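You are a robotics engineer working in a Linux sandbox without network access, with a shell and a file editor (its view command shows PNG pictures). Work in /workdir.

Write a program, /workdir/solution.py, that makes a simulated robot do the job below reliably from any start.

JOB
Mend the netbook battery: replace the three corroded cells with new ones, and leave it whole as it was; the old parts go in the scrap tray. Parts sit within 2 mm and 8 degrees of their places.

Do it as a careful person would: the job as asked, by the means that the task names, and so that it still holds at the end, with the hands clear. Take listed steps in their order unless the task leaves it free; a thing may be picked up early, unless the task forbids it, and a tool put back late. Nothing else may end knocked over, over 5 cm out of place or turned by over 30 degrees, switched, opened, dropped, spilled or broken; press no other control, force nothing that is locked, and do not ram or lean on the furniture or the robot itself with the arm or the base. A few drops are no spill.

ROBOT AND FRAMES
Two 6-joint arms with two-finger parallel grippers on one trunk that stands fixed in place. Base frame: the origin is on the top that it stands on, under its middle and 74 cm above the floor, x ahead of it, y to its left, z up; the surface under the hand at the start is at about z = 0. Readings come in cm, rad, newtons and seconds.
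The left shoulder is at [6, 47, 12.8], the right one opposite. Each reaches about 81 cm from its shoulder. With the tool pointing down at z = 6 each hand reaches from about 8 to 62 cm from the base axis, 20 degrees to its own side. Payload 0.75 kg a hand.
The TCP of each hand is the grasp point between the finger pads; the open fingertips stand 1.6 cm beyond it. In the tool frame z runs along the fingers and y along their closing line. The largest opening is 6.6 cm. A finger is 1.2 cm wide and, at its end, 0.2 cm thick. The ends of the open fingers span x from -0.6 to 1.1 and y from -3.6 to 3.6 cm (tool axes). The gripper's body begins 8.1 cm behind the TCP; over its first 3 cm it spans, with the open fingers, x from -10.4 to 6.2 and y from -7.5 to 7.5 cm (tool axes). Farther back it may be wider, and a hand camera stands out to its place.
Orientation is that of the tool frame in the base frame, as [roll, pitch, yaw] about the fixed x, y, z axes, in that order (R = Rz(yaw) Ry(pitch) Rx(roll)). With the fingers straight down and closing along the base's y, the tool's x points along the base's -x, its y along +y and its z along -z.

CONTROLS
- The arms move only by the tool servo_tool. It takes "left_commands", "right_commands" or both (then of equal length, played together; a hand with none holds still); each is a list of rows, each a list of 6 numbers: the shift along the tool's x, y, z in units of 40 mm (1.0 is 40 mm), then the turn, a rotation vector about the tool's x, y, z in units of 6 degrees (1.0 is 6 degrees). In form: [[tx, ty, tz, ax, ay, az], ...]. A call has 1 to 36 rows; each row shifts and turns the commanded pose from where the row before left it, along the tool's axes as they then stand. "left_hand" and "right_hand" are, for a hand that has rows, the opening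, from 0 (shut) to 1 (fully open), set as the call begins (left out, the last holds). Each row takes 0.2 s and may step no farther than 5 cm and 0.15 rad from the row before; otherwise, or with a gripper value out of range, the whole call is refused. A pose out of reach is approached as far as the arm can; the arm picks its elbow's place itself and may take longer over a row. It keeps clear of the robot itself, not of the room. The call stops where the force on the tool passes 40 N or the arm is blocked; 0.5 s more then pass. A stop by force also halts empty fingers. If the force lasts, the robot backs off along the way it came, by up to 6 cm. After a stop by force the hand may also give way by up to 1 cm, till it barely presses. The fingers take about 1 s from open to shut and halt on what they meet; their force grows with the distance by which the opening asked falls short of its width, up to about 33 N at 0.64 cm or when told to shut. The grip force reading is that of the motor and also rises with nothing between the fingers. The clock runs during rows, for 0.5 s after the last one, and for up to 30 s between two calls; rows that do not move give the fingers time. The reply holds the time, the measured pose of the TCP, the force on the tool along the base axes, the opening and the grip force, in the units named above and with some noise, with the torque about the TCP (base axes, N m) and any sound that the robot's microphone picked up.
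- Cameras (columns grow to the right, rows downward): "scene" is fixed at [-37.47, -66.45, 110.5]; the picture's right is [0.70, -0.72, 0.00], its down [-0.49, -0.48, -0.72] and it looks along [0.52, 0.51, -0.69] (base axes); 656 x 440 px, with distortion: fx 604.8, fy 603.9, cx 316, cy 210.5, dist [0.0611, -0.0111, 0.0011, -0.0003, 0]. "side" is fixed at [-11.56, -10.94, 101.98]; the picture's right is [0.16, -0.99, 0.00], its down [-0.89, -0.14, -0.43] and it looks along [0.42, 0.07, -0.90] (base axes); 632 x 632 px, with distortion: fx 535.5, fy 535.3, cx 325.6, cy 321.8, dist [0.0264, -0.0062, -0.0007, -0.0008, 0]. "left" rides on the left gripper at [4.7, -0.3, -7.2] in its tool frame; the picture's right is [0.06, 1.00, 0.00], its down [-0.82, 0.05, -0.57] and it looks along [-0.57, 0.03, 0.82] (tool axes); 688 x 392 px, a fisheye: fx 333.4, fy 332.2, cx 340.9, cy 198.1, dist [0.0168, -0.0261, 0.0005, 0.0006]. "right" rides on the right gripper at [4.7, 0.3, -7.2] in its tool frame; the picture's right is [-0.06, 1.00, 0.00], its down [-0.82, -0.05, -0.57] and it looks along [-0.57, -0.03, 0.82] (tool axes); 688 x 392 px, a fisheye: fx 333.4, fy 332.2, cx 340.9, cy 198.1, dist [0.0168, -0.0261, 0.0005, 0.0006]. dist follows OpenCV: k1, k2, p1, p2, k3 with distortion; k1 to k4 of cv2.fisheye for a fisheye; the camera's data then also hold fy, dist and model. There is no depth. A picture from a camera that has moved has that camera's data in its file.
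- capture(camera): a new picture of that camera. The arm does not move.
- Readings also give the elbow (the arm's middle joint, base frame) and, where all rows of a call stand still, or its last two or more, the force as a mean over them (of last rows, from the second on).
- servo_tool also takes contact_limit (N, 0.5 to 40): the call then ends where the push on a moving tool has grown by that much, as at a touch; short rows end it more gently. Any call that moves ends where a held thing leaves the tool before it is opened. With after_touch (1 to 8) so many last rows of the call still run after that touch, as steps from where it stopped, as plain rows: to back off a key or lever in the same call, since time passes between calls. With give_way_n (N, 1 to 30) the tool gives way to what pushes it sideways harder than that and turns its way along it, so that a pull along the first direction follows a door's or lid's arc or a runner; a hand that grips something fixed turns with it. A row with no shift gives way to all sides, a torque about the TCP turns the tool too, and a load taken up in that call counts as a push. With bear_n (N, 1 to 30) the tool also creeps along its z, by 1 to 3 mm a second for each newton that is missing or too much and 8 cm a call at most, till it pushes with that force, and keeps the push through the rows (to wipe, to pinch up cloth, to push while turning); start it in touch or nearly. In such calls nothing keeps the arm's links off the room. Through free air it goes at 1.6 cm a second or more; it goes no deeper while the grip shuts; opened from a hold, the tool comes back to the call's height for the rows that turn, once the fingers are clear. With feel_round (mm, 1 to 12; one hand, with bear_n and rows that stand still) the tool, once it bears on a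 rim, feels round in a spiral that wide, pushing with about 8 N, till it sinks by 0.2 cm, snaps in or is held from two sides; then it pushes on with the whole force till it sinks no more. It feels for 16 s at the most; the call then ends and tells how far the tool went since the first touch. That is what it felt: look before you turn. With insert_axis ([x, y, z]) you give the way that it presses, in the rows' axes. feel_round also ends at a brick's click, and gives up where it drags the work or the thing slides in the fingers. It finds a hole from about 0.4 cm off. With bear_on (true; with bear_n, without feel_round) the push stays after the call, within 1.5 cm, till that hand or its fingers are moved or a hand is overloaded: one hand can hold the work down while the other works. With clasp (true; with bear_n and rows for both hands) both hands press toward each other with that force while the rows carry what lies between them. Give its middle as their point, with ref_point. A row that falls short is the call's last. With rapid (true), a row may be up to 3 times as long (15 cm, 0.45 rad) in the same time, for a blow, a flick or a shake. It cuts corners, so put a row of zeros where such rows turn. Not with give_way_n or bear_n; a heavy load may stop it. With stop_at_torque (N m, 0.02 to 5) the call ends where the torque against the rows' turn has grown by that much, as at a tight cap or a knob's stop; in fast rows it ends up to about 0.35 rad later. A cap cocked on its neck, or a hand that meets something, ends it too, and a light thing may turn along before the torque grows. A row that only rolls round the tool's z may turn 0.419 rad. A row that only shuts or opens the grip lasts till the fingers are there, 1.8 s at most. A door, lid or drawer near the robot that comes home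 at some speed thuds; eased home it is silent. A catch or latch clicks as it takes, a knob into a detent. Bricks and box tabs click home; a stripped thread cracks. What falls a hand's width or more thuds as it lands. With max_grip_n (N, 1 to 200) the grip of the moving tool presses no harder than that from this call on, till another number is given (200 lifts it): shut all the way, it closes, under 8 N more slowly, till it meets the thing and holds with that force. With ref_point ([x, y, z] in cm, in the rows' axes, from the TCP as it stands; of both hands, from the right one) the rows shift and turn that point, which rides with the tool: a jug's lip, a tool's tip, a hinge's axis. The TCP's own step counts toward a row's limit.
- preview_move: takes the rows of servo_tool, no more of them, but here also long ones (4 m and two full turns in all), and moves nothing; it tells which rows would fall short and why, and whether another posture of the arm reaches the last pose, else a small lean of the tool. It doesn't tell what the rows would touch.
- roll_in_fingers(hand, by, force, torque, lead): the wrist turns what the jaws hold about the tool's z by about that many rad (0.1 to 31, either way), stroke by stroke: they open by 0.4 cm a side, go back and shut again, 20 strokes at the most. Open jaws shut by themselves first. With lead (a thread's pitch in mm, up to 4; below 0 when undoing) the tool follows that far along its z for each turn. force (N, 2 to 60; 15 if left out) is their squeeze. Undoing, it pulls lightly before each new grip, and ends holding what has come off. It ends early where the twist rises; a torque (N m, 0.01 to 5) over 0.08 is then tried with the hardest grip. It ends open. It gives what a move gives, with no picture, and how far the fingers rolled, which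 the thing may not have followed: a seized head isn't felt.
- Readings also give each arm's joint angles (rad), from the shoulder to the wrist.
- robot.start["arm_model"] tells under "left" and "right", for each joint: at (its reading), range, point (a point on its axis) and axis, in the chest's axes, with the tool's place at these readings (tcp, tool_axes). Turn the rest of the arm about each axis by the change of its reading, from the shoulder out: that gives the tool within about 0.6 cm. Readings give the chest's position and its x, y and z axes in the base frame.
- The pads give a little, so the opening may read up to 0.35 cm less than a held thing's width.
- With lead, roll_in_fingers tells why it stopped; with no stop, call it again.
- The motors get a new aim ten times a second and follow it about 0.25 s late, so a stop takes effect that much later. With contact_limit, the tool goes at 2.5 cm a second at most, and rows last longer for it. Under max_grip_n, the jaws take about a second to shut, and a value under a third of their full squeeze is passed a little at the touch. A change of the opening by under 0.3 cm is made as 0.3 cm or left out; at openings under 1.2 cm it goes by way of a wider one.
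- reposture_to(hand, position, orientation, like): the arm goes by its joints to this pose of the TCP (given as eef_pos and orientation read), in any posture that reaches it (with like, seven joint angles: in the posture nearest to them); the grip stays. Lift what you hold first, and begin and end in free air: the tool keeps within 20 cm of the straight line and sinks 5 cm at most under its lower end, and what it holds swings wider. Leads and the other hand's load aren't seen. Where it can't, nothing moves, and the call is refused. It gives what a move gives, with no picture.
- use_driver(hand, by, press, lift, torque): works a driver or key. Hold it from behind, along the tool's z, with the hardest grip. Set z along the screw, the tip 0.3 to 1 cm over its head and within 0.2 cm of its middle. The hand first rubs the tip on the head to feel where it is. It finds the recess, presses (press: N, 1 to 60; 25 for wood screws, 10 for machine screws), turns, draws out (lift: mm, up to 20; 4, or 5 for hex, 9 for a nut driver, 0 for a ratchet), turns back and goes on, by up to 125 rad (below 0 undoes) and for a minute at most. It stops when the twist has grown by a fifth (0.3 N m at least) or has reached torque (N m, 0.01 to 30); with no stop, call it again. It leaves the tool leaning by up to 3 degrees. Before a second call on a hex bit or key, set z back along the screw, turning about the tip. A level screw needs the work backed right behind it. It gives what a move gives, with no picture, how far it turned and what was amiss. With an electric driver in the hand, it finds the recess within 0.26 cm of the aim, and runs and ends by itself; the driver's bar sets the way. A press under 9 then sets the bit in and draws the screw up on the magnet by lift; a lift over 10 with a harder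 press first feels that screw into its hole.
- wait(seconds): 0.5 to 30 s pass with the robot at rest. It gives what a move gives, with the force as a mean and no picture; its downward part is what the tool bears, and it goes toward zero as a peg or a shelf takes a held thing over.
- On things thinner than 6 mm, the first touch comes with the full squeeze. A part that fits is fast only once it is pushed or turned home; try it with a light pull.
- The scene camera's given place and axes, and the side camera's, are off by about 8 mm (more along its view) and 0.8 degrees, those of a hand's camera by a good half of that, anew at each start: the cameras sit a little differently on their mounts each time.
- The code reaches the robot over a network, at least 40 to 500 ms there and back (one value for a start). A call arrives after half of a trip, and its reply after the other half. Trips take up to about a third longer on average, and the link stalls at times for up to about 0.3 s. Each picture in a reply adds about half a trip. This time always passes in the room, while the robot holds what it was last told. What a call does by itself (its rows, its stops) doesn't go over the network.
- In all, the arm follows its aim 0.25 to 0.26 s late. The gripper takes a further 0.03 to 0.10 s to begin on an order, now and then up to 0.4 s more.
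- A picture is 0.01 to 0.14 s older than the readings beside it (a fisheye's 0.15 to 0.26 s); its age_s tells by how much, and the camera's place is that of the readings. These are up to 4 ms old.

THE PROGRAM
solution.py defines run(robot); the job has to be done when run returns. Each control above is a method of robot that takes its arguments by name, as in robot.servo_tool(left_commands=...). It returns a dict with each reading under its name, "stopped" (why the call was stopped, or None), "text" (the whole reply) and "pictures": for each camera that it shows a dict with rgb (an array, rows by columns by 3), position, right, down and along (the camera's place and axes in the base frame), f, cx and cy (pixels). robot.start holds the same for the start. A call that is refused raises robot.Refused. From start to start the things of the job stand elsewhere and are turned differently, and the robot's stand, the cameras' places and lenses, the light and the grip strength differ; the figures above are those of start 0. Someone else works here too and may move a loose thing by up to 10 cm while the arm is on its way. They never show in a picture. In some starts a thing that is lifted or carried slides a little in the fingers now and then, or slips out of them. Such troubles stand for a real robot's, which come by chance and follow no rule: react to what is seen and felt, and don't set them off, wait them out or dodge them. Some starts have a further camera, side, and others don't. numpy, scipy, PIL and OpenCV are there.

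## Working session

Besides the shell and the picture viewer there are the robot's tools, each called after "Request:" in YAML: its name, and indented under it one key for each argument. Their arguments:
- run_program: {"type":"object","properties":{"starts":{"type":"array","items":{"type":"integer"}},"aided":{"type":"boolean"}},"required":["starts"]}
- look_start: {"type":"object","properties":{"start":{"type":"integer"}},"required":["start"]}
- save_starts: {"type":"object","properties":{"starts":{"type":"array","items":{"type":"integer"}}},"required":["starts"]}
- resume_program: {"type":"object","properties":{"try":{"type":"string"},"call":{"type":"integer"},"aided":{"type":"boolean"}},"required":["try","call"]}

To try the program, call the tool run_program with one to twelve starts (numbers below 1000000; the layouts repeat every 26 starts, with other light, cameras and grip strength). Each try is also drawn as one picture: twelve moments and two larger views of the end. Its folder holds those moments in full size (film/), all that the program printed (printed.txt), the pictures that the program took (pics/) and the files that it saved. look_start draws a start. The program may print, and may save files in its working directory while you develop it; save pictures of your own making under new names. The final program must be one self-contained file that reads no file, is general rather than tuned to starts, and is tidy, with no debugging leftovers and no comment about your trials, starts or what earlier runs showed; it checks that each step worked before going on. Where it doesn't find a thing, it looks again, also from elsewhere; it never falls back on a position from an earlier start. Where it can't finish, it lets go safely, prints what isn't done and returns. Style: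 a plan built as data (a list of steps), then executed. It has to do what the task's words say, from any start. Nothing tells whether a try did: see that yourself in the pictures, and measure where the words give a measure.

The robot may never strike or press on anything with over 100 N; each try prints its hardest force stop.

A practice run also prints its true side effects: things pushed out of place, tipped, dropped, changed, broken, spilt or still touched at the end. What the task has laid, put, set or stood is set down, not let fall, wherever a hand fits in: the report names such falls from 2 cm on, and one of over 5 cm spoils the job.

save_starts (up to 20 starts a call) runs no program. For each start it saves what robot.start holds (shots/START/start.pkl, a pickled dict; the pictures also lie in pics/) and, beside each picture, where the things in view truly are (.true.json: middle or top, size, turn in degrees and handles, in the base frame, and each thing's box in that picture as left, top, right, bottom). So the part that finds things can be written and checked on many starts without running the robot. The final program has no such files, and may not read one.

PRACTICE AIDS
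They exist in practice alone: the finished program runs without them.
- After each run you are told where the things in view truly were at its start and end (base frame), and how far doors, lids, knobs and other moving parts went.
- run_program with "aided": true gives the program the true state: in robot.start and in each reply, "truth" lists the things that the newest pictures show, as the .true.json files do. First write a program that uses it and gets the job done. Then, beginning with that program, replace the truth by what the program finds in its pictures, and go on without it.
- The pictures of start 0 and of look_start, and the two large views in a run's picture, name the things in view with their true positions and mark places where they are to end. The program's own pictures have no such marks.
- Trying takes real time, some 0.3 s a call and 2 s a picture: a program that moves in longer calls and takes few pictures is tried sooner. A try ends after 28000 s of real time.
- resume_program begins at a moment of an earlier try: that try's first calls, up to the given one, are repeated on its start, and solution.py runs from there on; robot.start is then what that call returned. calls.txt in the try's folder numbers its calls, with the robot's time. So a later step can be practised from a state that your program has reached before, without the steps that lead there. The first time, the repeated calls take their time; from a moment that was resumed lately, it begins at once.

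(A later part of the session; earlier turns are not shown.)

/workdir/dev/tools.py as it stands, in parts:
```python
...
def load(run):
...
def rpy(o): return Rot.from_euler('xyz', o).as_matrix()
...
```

View /workdir/view/a.png

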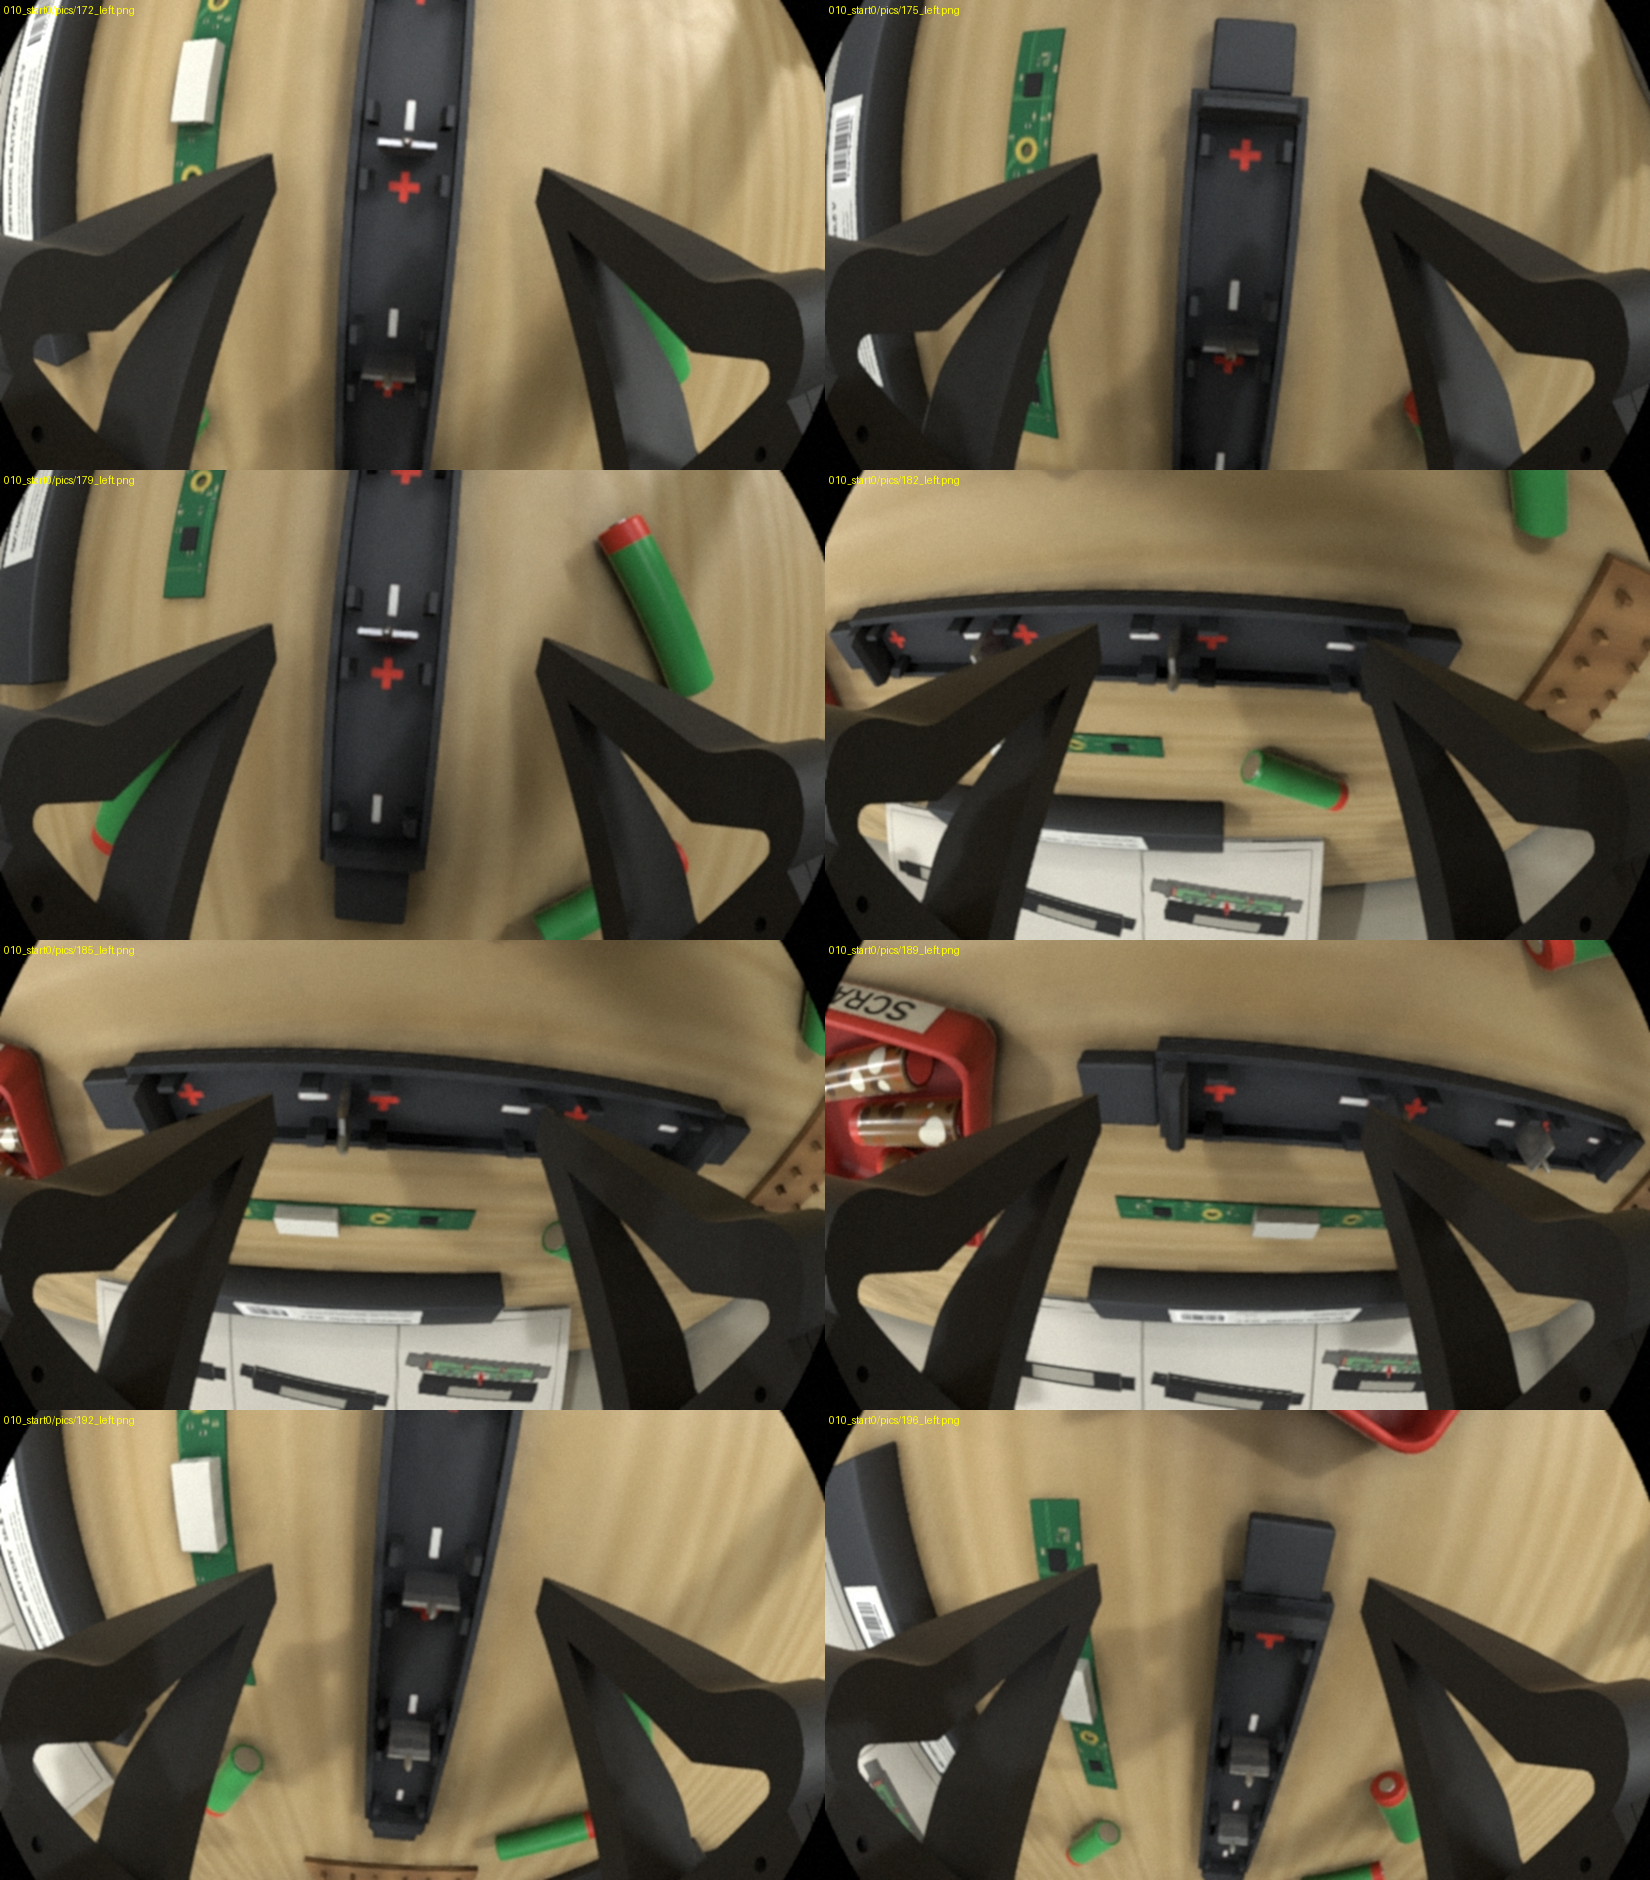

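View /workdir/view/b.png

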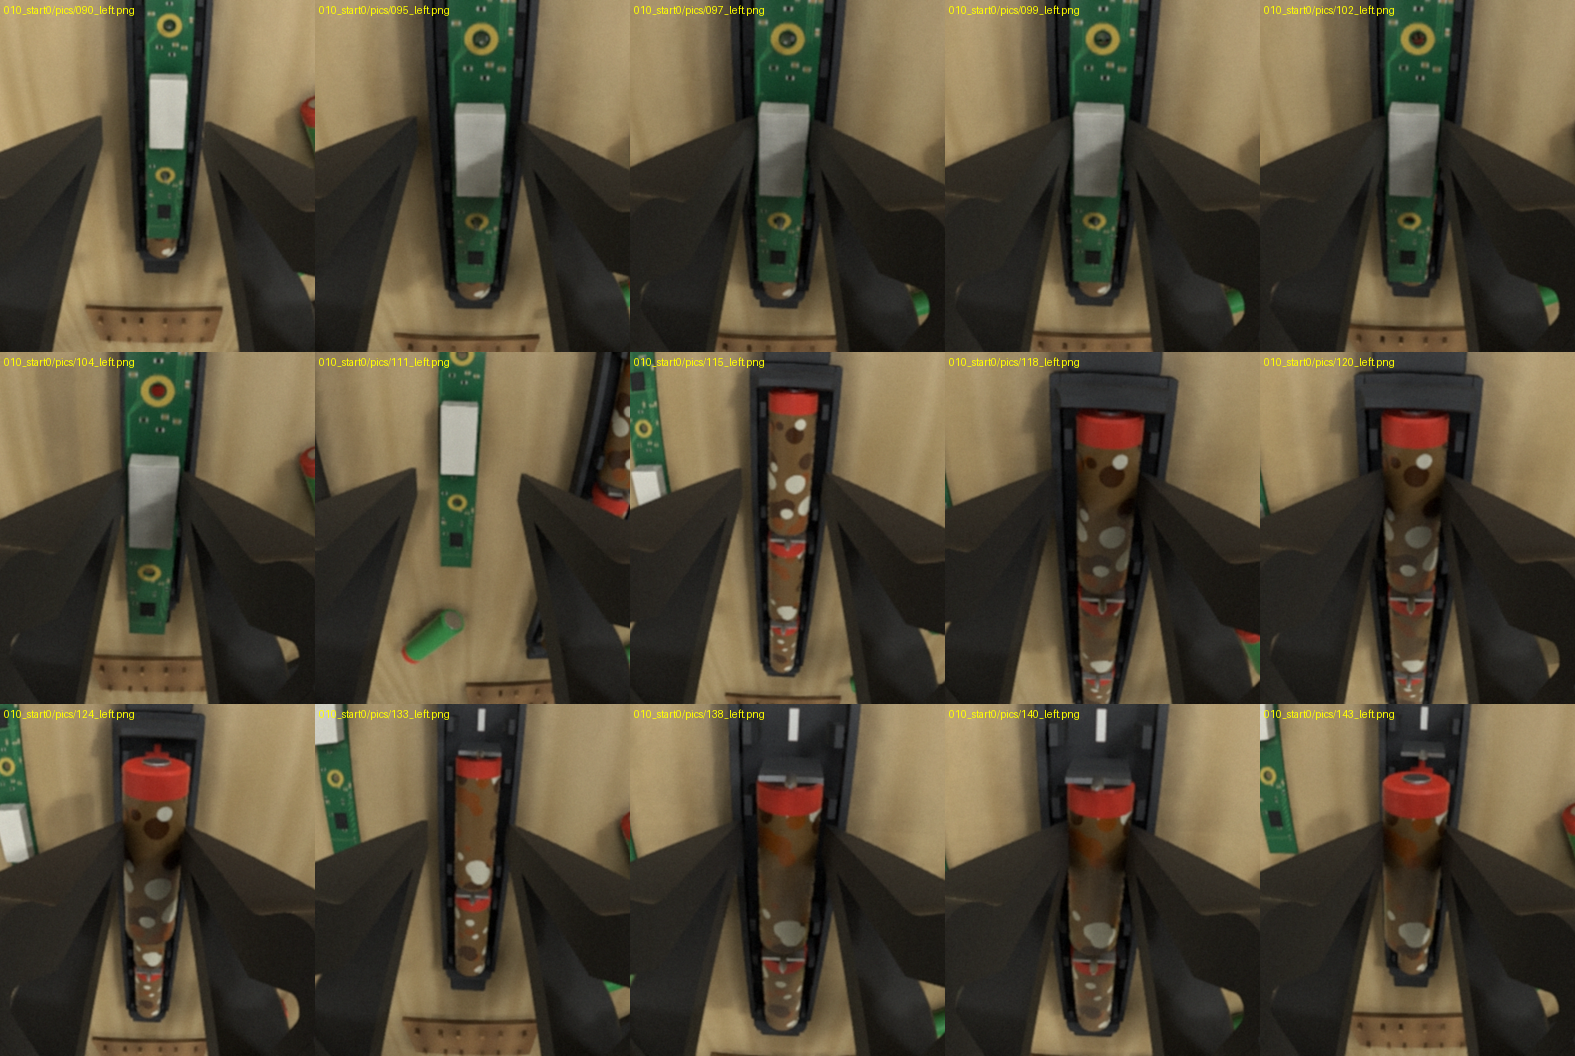

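```bash
cd /workdir; cat > dev/vis0.py <<'EOF'
import sys; sys.path.insert(0,'/workdir/dev')
from tools import *
from scipy.optimize import least_squares
def pose(R=np.eye(3),t=(0,0,0)):
    T=np.eye(4); T[:3,:3]=R; T[:3,3]=t; return T
def expo(x): return pose(Rot.from_rotvec(x[3:]).as_matrix(),x[:3])
def logo(T): return np.r_[T[:3,3],Rot.from_matrix(T[:3,:3]).as_rotvec()]
def app(T,P): return P@T[:3,:3].T+T[:3,3]
inv=np.linalg.inv
def rotz(d): return Rot.from_euler('z', d, degrees=True).as_matrix()
class View:
    def __init__(s,p):
        s.rgb=p['rgb']; s.f=np.array([p['f'],p['fy']]); s.c=np.array([p['cx'],p['cy']]); s.k=np.array(p['dist']); s.fish=p['model']=='fisheye'
        s.T=pose(Rot.from_matrix(np.c_[p['right'],p['down'],p['along']]).as_matrix(),p['position'])
    def proj(s,P):
        r=np.hypot(P[...,0],P[...,1])+1e-9; th=np.arctan2(r,P[...,2]); t2=th*th; k=s.k
        d=th*(1+t2*(k[0]+t2*(k[1]+t2*(k[2]+t2*k[3]))))
        return P[...,:2]*(d/r)[...,None]*s.f+s.c
    def rays(s,uv):
        m=(np.asarray(uv,float)-s.c)/s.f; d=np.hypot(m[...,0],m[...,1])+1e-9; th=d.copy(); k=s.k
        for i in range(8):
            t2=th*th; th=d/(1+t2*(k[0]+t2*(k[1]+t2*(k[2]+t2*k[3]))))
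        return np.concatenate([m*(np.sin(th)/d)[...,None],np.cos(th)[...,None]],-1)
def views(run,cam='left'):
    out=[]
    for i,(n,kw,r) in enumerate(load(run)):
        if cam+'_eef_pos' in r: last=r
        if cam in r.get('pictures',{}):
            v=View(r['pictures'][cam]); v.r=last; v.truth=r.get('truth'); v.i=i; out.append(v)
    return out
def tt(v,name):
    for t in v.truth:
        if t['name']==name: return pose(rotz(t['yaw']),[t['centre'][0],t['centre'][1],0])
def ortho(v,Tco,z,xr,yr,px=40):
    X,Y=np.meshgrid(np.arange(xr[0],xr[1],1/px),np.arange(yr[1],yr[0],-1/px))
    uv=v.proj(app(Tco,np.stack([X,Y,X*0+z],-1))).astype(np.float32)
    return cv2.remap(v.rgb,uv[...,0],uv[...,1],cv2.INTER_CUBIC)
def save(n,im): cv2.imwrite(n,im[...,::-1])
EOF
cat > dev/t1.py <<'EOF'
from vis0 import *
ims=[]
for run in ['runs/007_start0','runs/007_start26','runs/007_start52']:
    V=views(run)
    for k in (1,10):
        v=V[k]; im=ortho(v,inv(v.T)@pose(rotz(-90),[25.6,18,0]),3.4,(-15,15),(-3.5,3.5),30)
        for x in (-11.1,11.1,0,5,-5): cv2.line(im,(int((x+15)*30),0),(int((x+15)*30),300),(255,255,0),1)
        for y in (-1.8,1.8): cv2.line(im,(0,int((3.5-y)*30)),(2000,int((3.5-y)*30)),(255,255,0),1)
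        ims.append(im)
save('view/a.png',np.vstack([np.hstack(ims[i:i+2]) for i in (0,2,4)]))
ims=[]
for s in range(12):
    st=pickle.load(open(f'shots/{s}/start.pkl','rb'))
    for c in ('left','right'):
        p=st['pictures'][c]
        if s<6: print(s,c,p['rgb'].shape,p['f'],p['fy'],p['cx'],p['cy'],p['dist'],p['model'], (lambda T:(T[:3,3],T[:3,0],T[:3,2]))(inv(pose(rpy(st[c+'_orientation']),st[c+'_eef_pos']))@View(p).T))
    ims.append(cv2.resize(st['pictures']['left']['rgb'],(450,260)))
save('view/b.png',np.vstack([np.hstack(ims[i:i+4]) for i in (0,4,8)]))
EOF
cd /workdir && PYTHONPATH=dev python3 dev/t1.py
```

```text
Traceback (most recent call last):
  File "/workdir/dev/t1.py", line 1, in <module>
    from vis0 import *
  File "/workdir/dev/vis0.py", line 2, in <module>
    from tools import *
  File "/workdir/dev/tools.py", line 1, in <module>
    import pickle, numpy as np, cv2
ModuleNotFoundError: No module named 'cv2'
```

View /workdir/view/a.png

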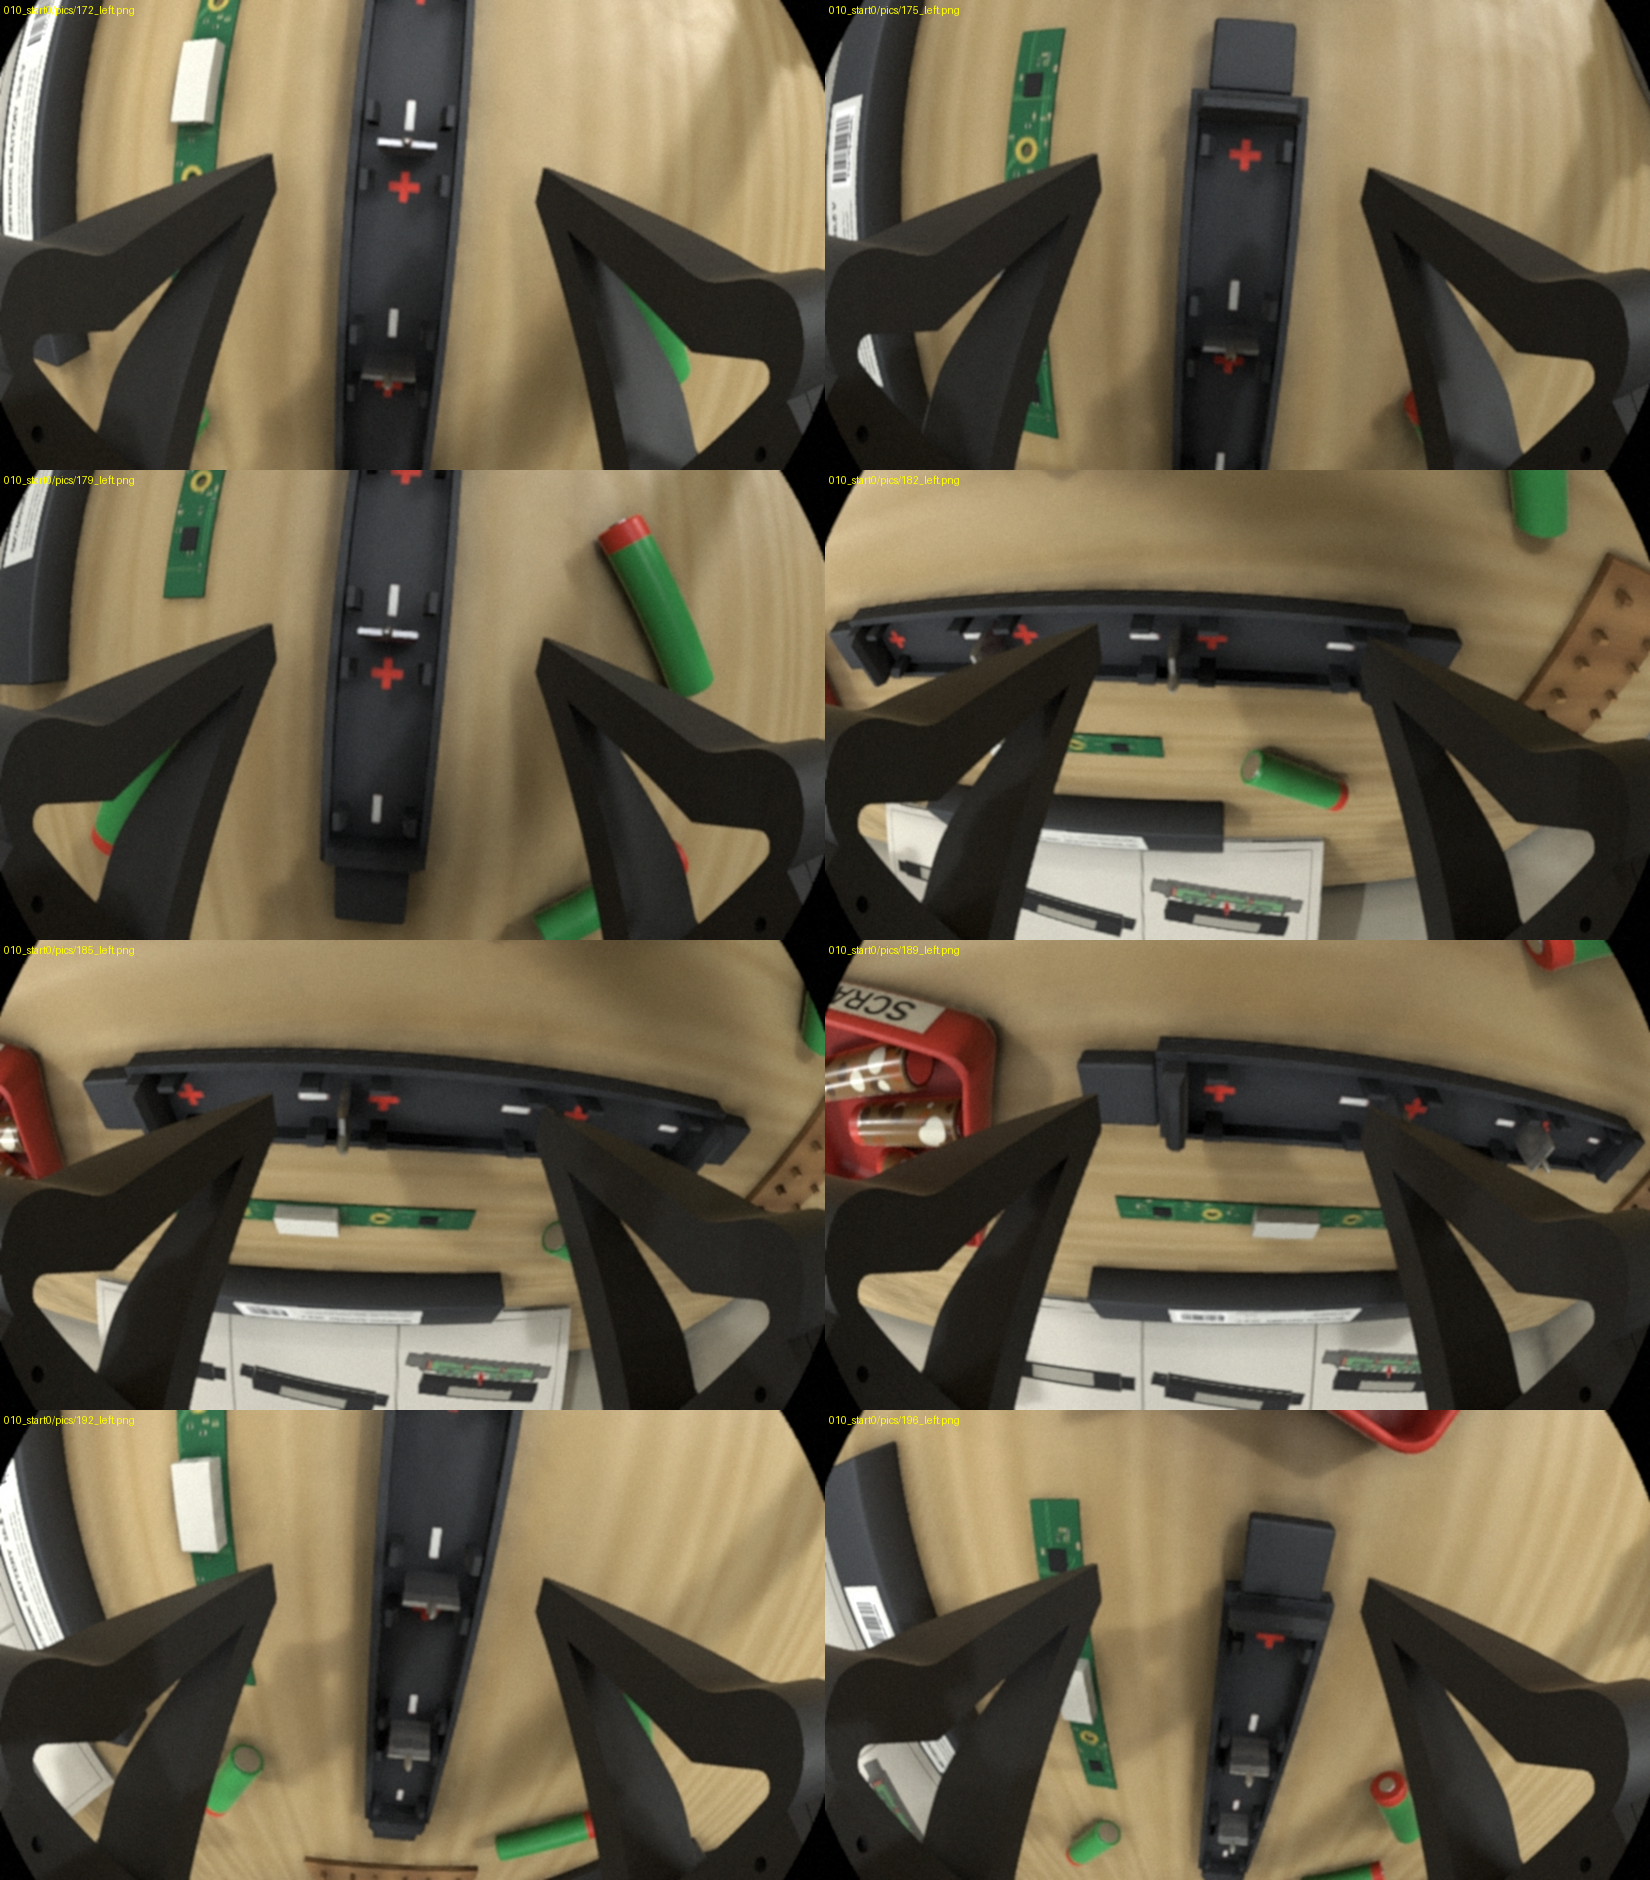

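View /workdir/view/b.png

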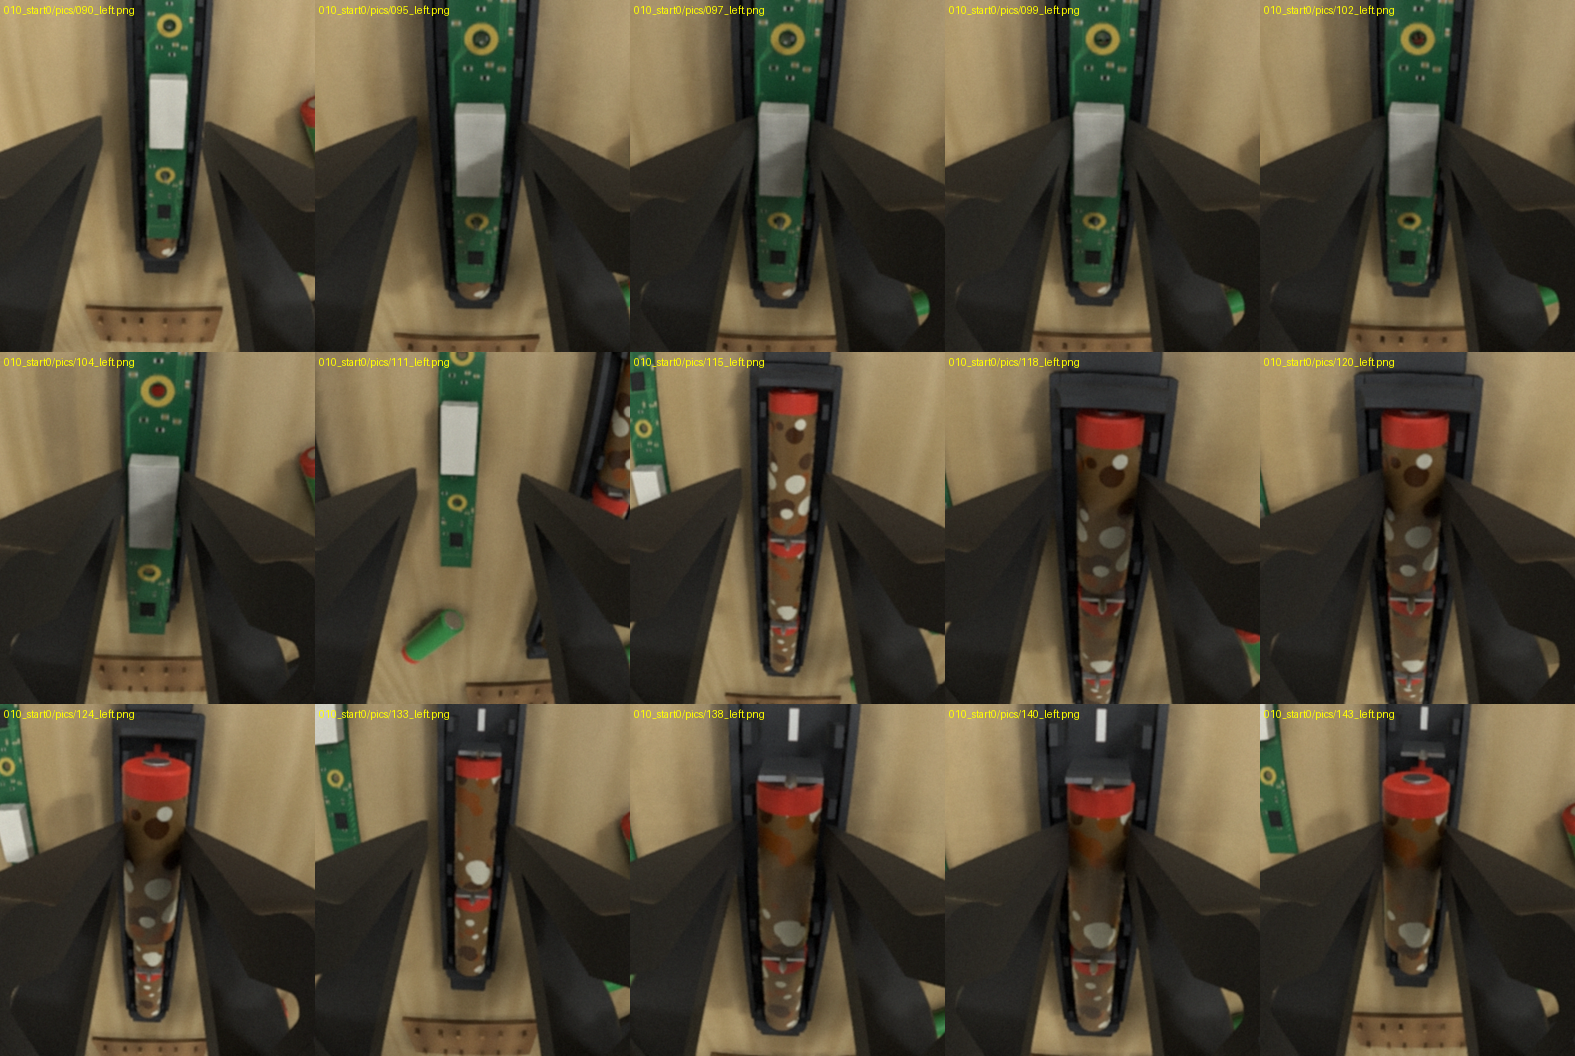

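```bash
cd /workdir && echo $PYTHONPATH; rm -f view/*.png; python3 dev/t1.py; python3 -c "import cv2,scipy,numpy;print(cv2.__version__,scipy.__version__,numpy.__version__)"
```

```text
0 left (392, 688, 3) 333.4 332.2 340.9 198.1 [ 0.017 -0.026  0.001  0.001] fisheye (array([ 4.8  , -0.332, -7.23 ]), array([0.06 , 0.998, 0.   ]), array([-0.574,  0.034,  0.818]))
0 right (392, 688, 3) 333.4 332.2 340.9 198.1 [ 0.017 -0.026  0.001  0.001] fisheye (array([ 4.763,  0.265, -7.199]), array([-0.059,  0.998,  0.   ]), array([-0.574, -0.034,  0.818]))
1 left (392, 688, 3) 333.4 332.2 340.9 198.1 [ 0.017 -0.026  0.001  0.001] fisheye (array([ 4.759, -0.357, -7.24 ]), array([ 0.058,  0.998, -0.   ]), array([-0.574,  0.033,  0.818]))
1 right (392, 688, 3) 333.4 332.2 340.9 198.1 [ 0.017 -0.026  0.001  0.001] fisheye (array([ 4.741,  0.296, -7.215]), array([-0.061,  0.998,  0.   ]), array([-0.574, -0.035,  0.818]))
2 left (392, 688, 3) 333.4 332.2 340.9 198.1 [ 0.017 -0.026  0.001  0.001] fisheye (array([ 4.783, -0.186, -7.303]), array([0.061, 0.998, 0.   ]), array([-0.573,  0.035,  0.819]))
2 right (392, 688, 3) 333.4 332.2 340.9 198.1 [ 0.017 -0.026  0.001  0.001] fisheye (array([ 4.776,  0.296, -7.214]), array([-0.058,  0.998,  0.002]), array([-0.574, -0.034,  0.818]))
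3 left (392, 688, 3) 333.4 332.2 340.9 198.1 [ 0.017 -0.026  0.001  0.001] fisheye (array([ 4.647, -0.267, -7.246]), array([0.061, 0.998, 0.002]), array([-0.574,  0.034,  0.818]))
3 right (392, 688, 3) 333.4 332.2 340.9 198.1 [ 0.017 -0.026  0.001  0.001] fisheye (array([ 4.729,  0.297, -7.191]), array([-0.058,  0.998,  0.   ]), array([-0.574, -0.034,  0.818]))
4 left (392, 688, 3) 333.4 332.2 340.9 198.1 [ 0.017 -0.026  0.001  0.001] fisheye (array([ 4.78 , -0.327, -7.249]), array([ 0.06 ,  0.998, -0.001]), array([-0.576,  0.035,  0.817]))
4 right (392, 688, 3) 333.4 332.2 340.9 198.1 [ 0.017 -0.026  0.001  0.001] fisheye (array([ 4.766,  0.272, -7.216]), array([-0.059,  0.998, -0.002]), array([-0.577, -0.032,  0.816]))
5 left (392, 688, 3) 333.4 332.2 340.9 198.1 [ 0.017 -0.026  0.001  0.001] fisheye (array([ 4.737, -0.396, -7.294]), array([0.06 , 0.998, 0.001]), array([-0.575,  0.034,  0.817]))
5 right (392, 688, 3) 333.4 332.2 340.9 198.1 [ 0.017 -0.026  0.001  0.001] fisheye (array([ 4.738,  0.274, -7.234]), array([-0.06 ,  0.998,  0.   ]), array([-0.575, -0.035,  0.817]))
4.12.0 1.16.1 2.3.5
```

View /workdir/view/a.png

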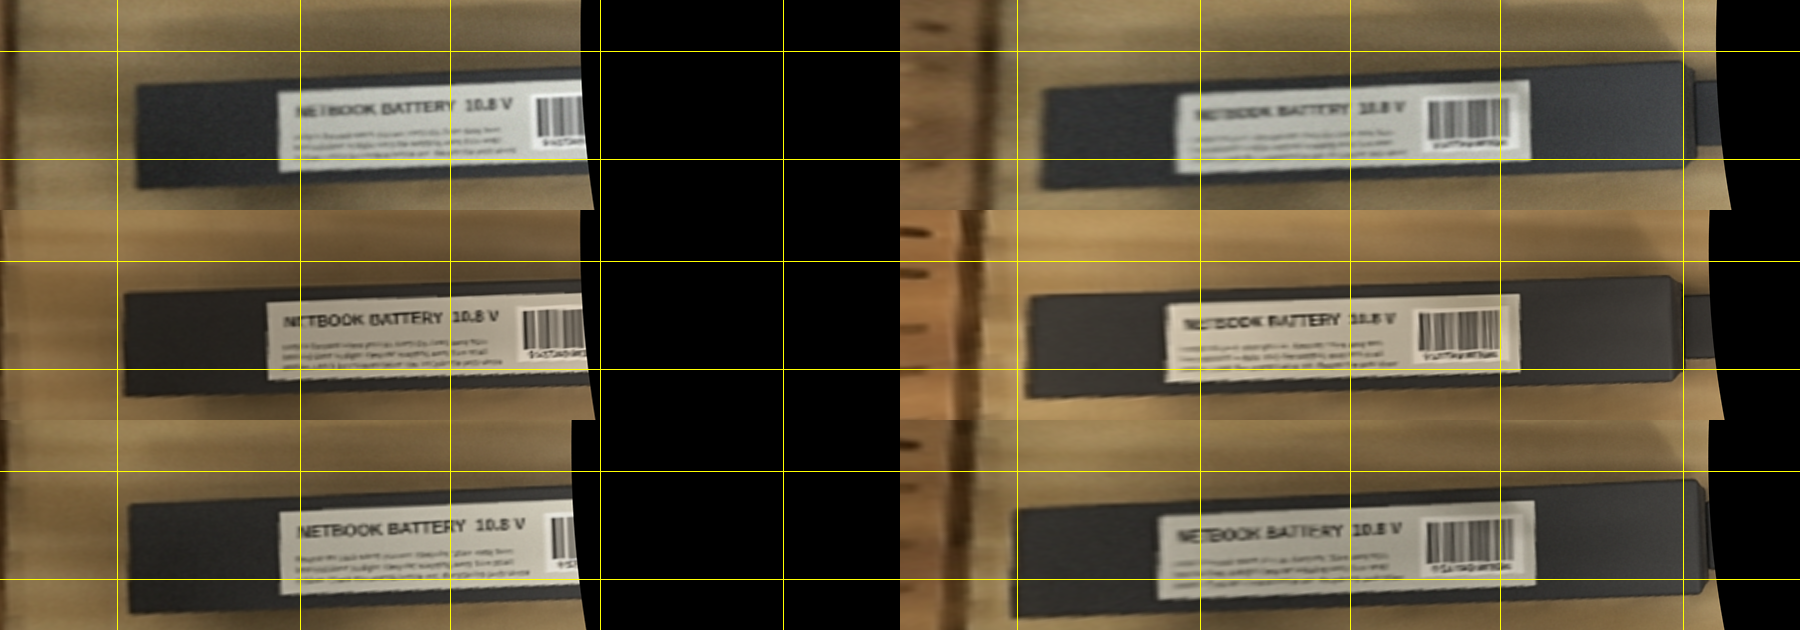

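View /workdir/view/b.png

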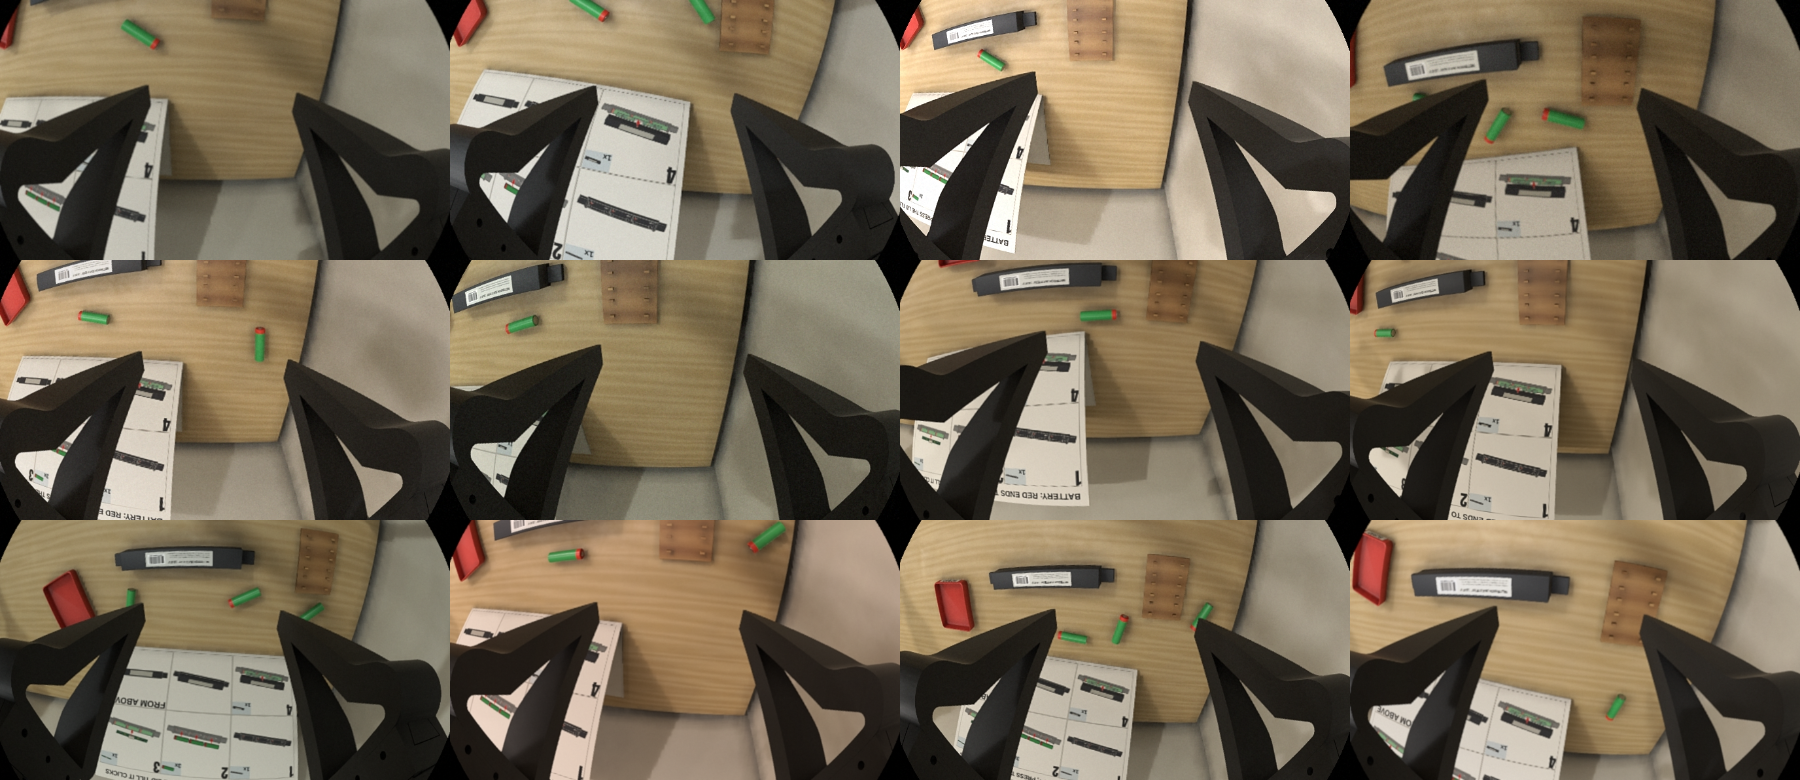

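```bash
cd /workdir; cat > dev/t2.py <<'EOF'
from vis0 import *
# back-project finger outline of a few starts onto the inner-face plane
def mount(side):
    s=1 if side=='left' else -1
    R=Rot.from_matrix(np.array([[0.0598*s,0.9982,0],[-0.8175,0.049*s,-0.5738],[-0.5728,0.0343*s,0.819]]).T).as_matrix()
    return pose(R,[4.74,-0.3*s,-7.22])
V=views('runs/007_start0')
im=np.median([v.rgb for v in V],axis=0).astype(np.uint8); v=V[0]
M=mount('left')
for name,uv,y in [('L top',(226,128.5),-3.3),('L 2',(230,158),-3.3),('L in',(158,390),-3.3),('L in2',(200,256),-3.3),('R top',(454,140),3.3),('R 2',(447,168),3.3),('R in',(503,390),3.3)]:
    d=M[:3,:3]@v.rays(uv); print(name,M[:3,3]+d*(y-M[1,3])/d[1])
W=views('runs/010_start0')
a=cv2.resize((255*(im/255)**0.6).astype(np.uint8)[100:392,0:688],None,fx=2,fy=2,interpolation=cv2.INTER_CUBIC)
b=cv2.resize((255*(W[10].rgb/255)**0.6).astype(np.uint8)[100:392,0:688],None,fx=2,fy=2,interpolation=cv2.INTER_CUBIC)
print(W[10].r['left_opening'])
for I in (a,b):
    for x in range(0,688,50): cv2.line(I,(2*x,0),(2*x,8),(255,0,0),1); cv2.putText(I,str(x),(2*x,20),0,0.4,(255,0,0))
    for y in range(100,392,50): cv2.line(I,(680,2*(y-100)),(696,2*(y-100)),(255,0,0),1); cv2.putText(I,str(y),(700,2*(y-100)),0,0.4,(255,0,0))
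save('view/a.png',np.vstack([a,b]))
EOF
python3 dev/t2.py
```

```text
L top [ 1.086 -3.3    1.134]
L 2 [ 0.109 -3.3    1.191]
L in [-1.055 -3.3   -5.351]
L in2 [-0.779 -3.3   -2.003]
R top [0.943 3.3   1.521]
R 2 [-0.037  3.3    1.534]
R in [-1.271  3.3   -5.046]
1.72
```

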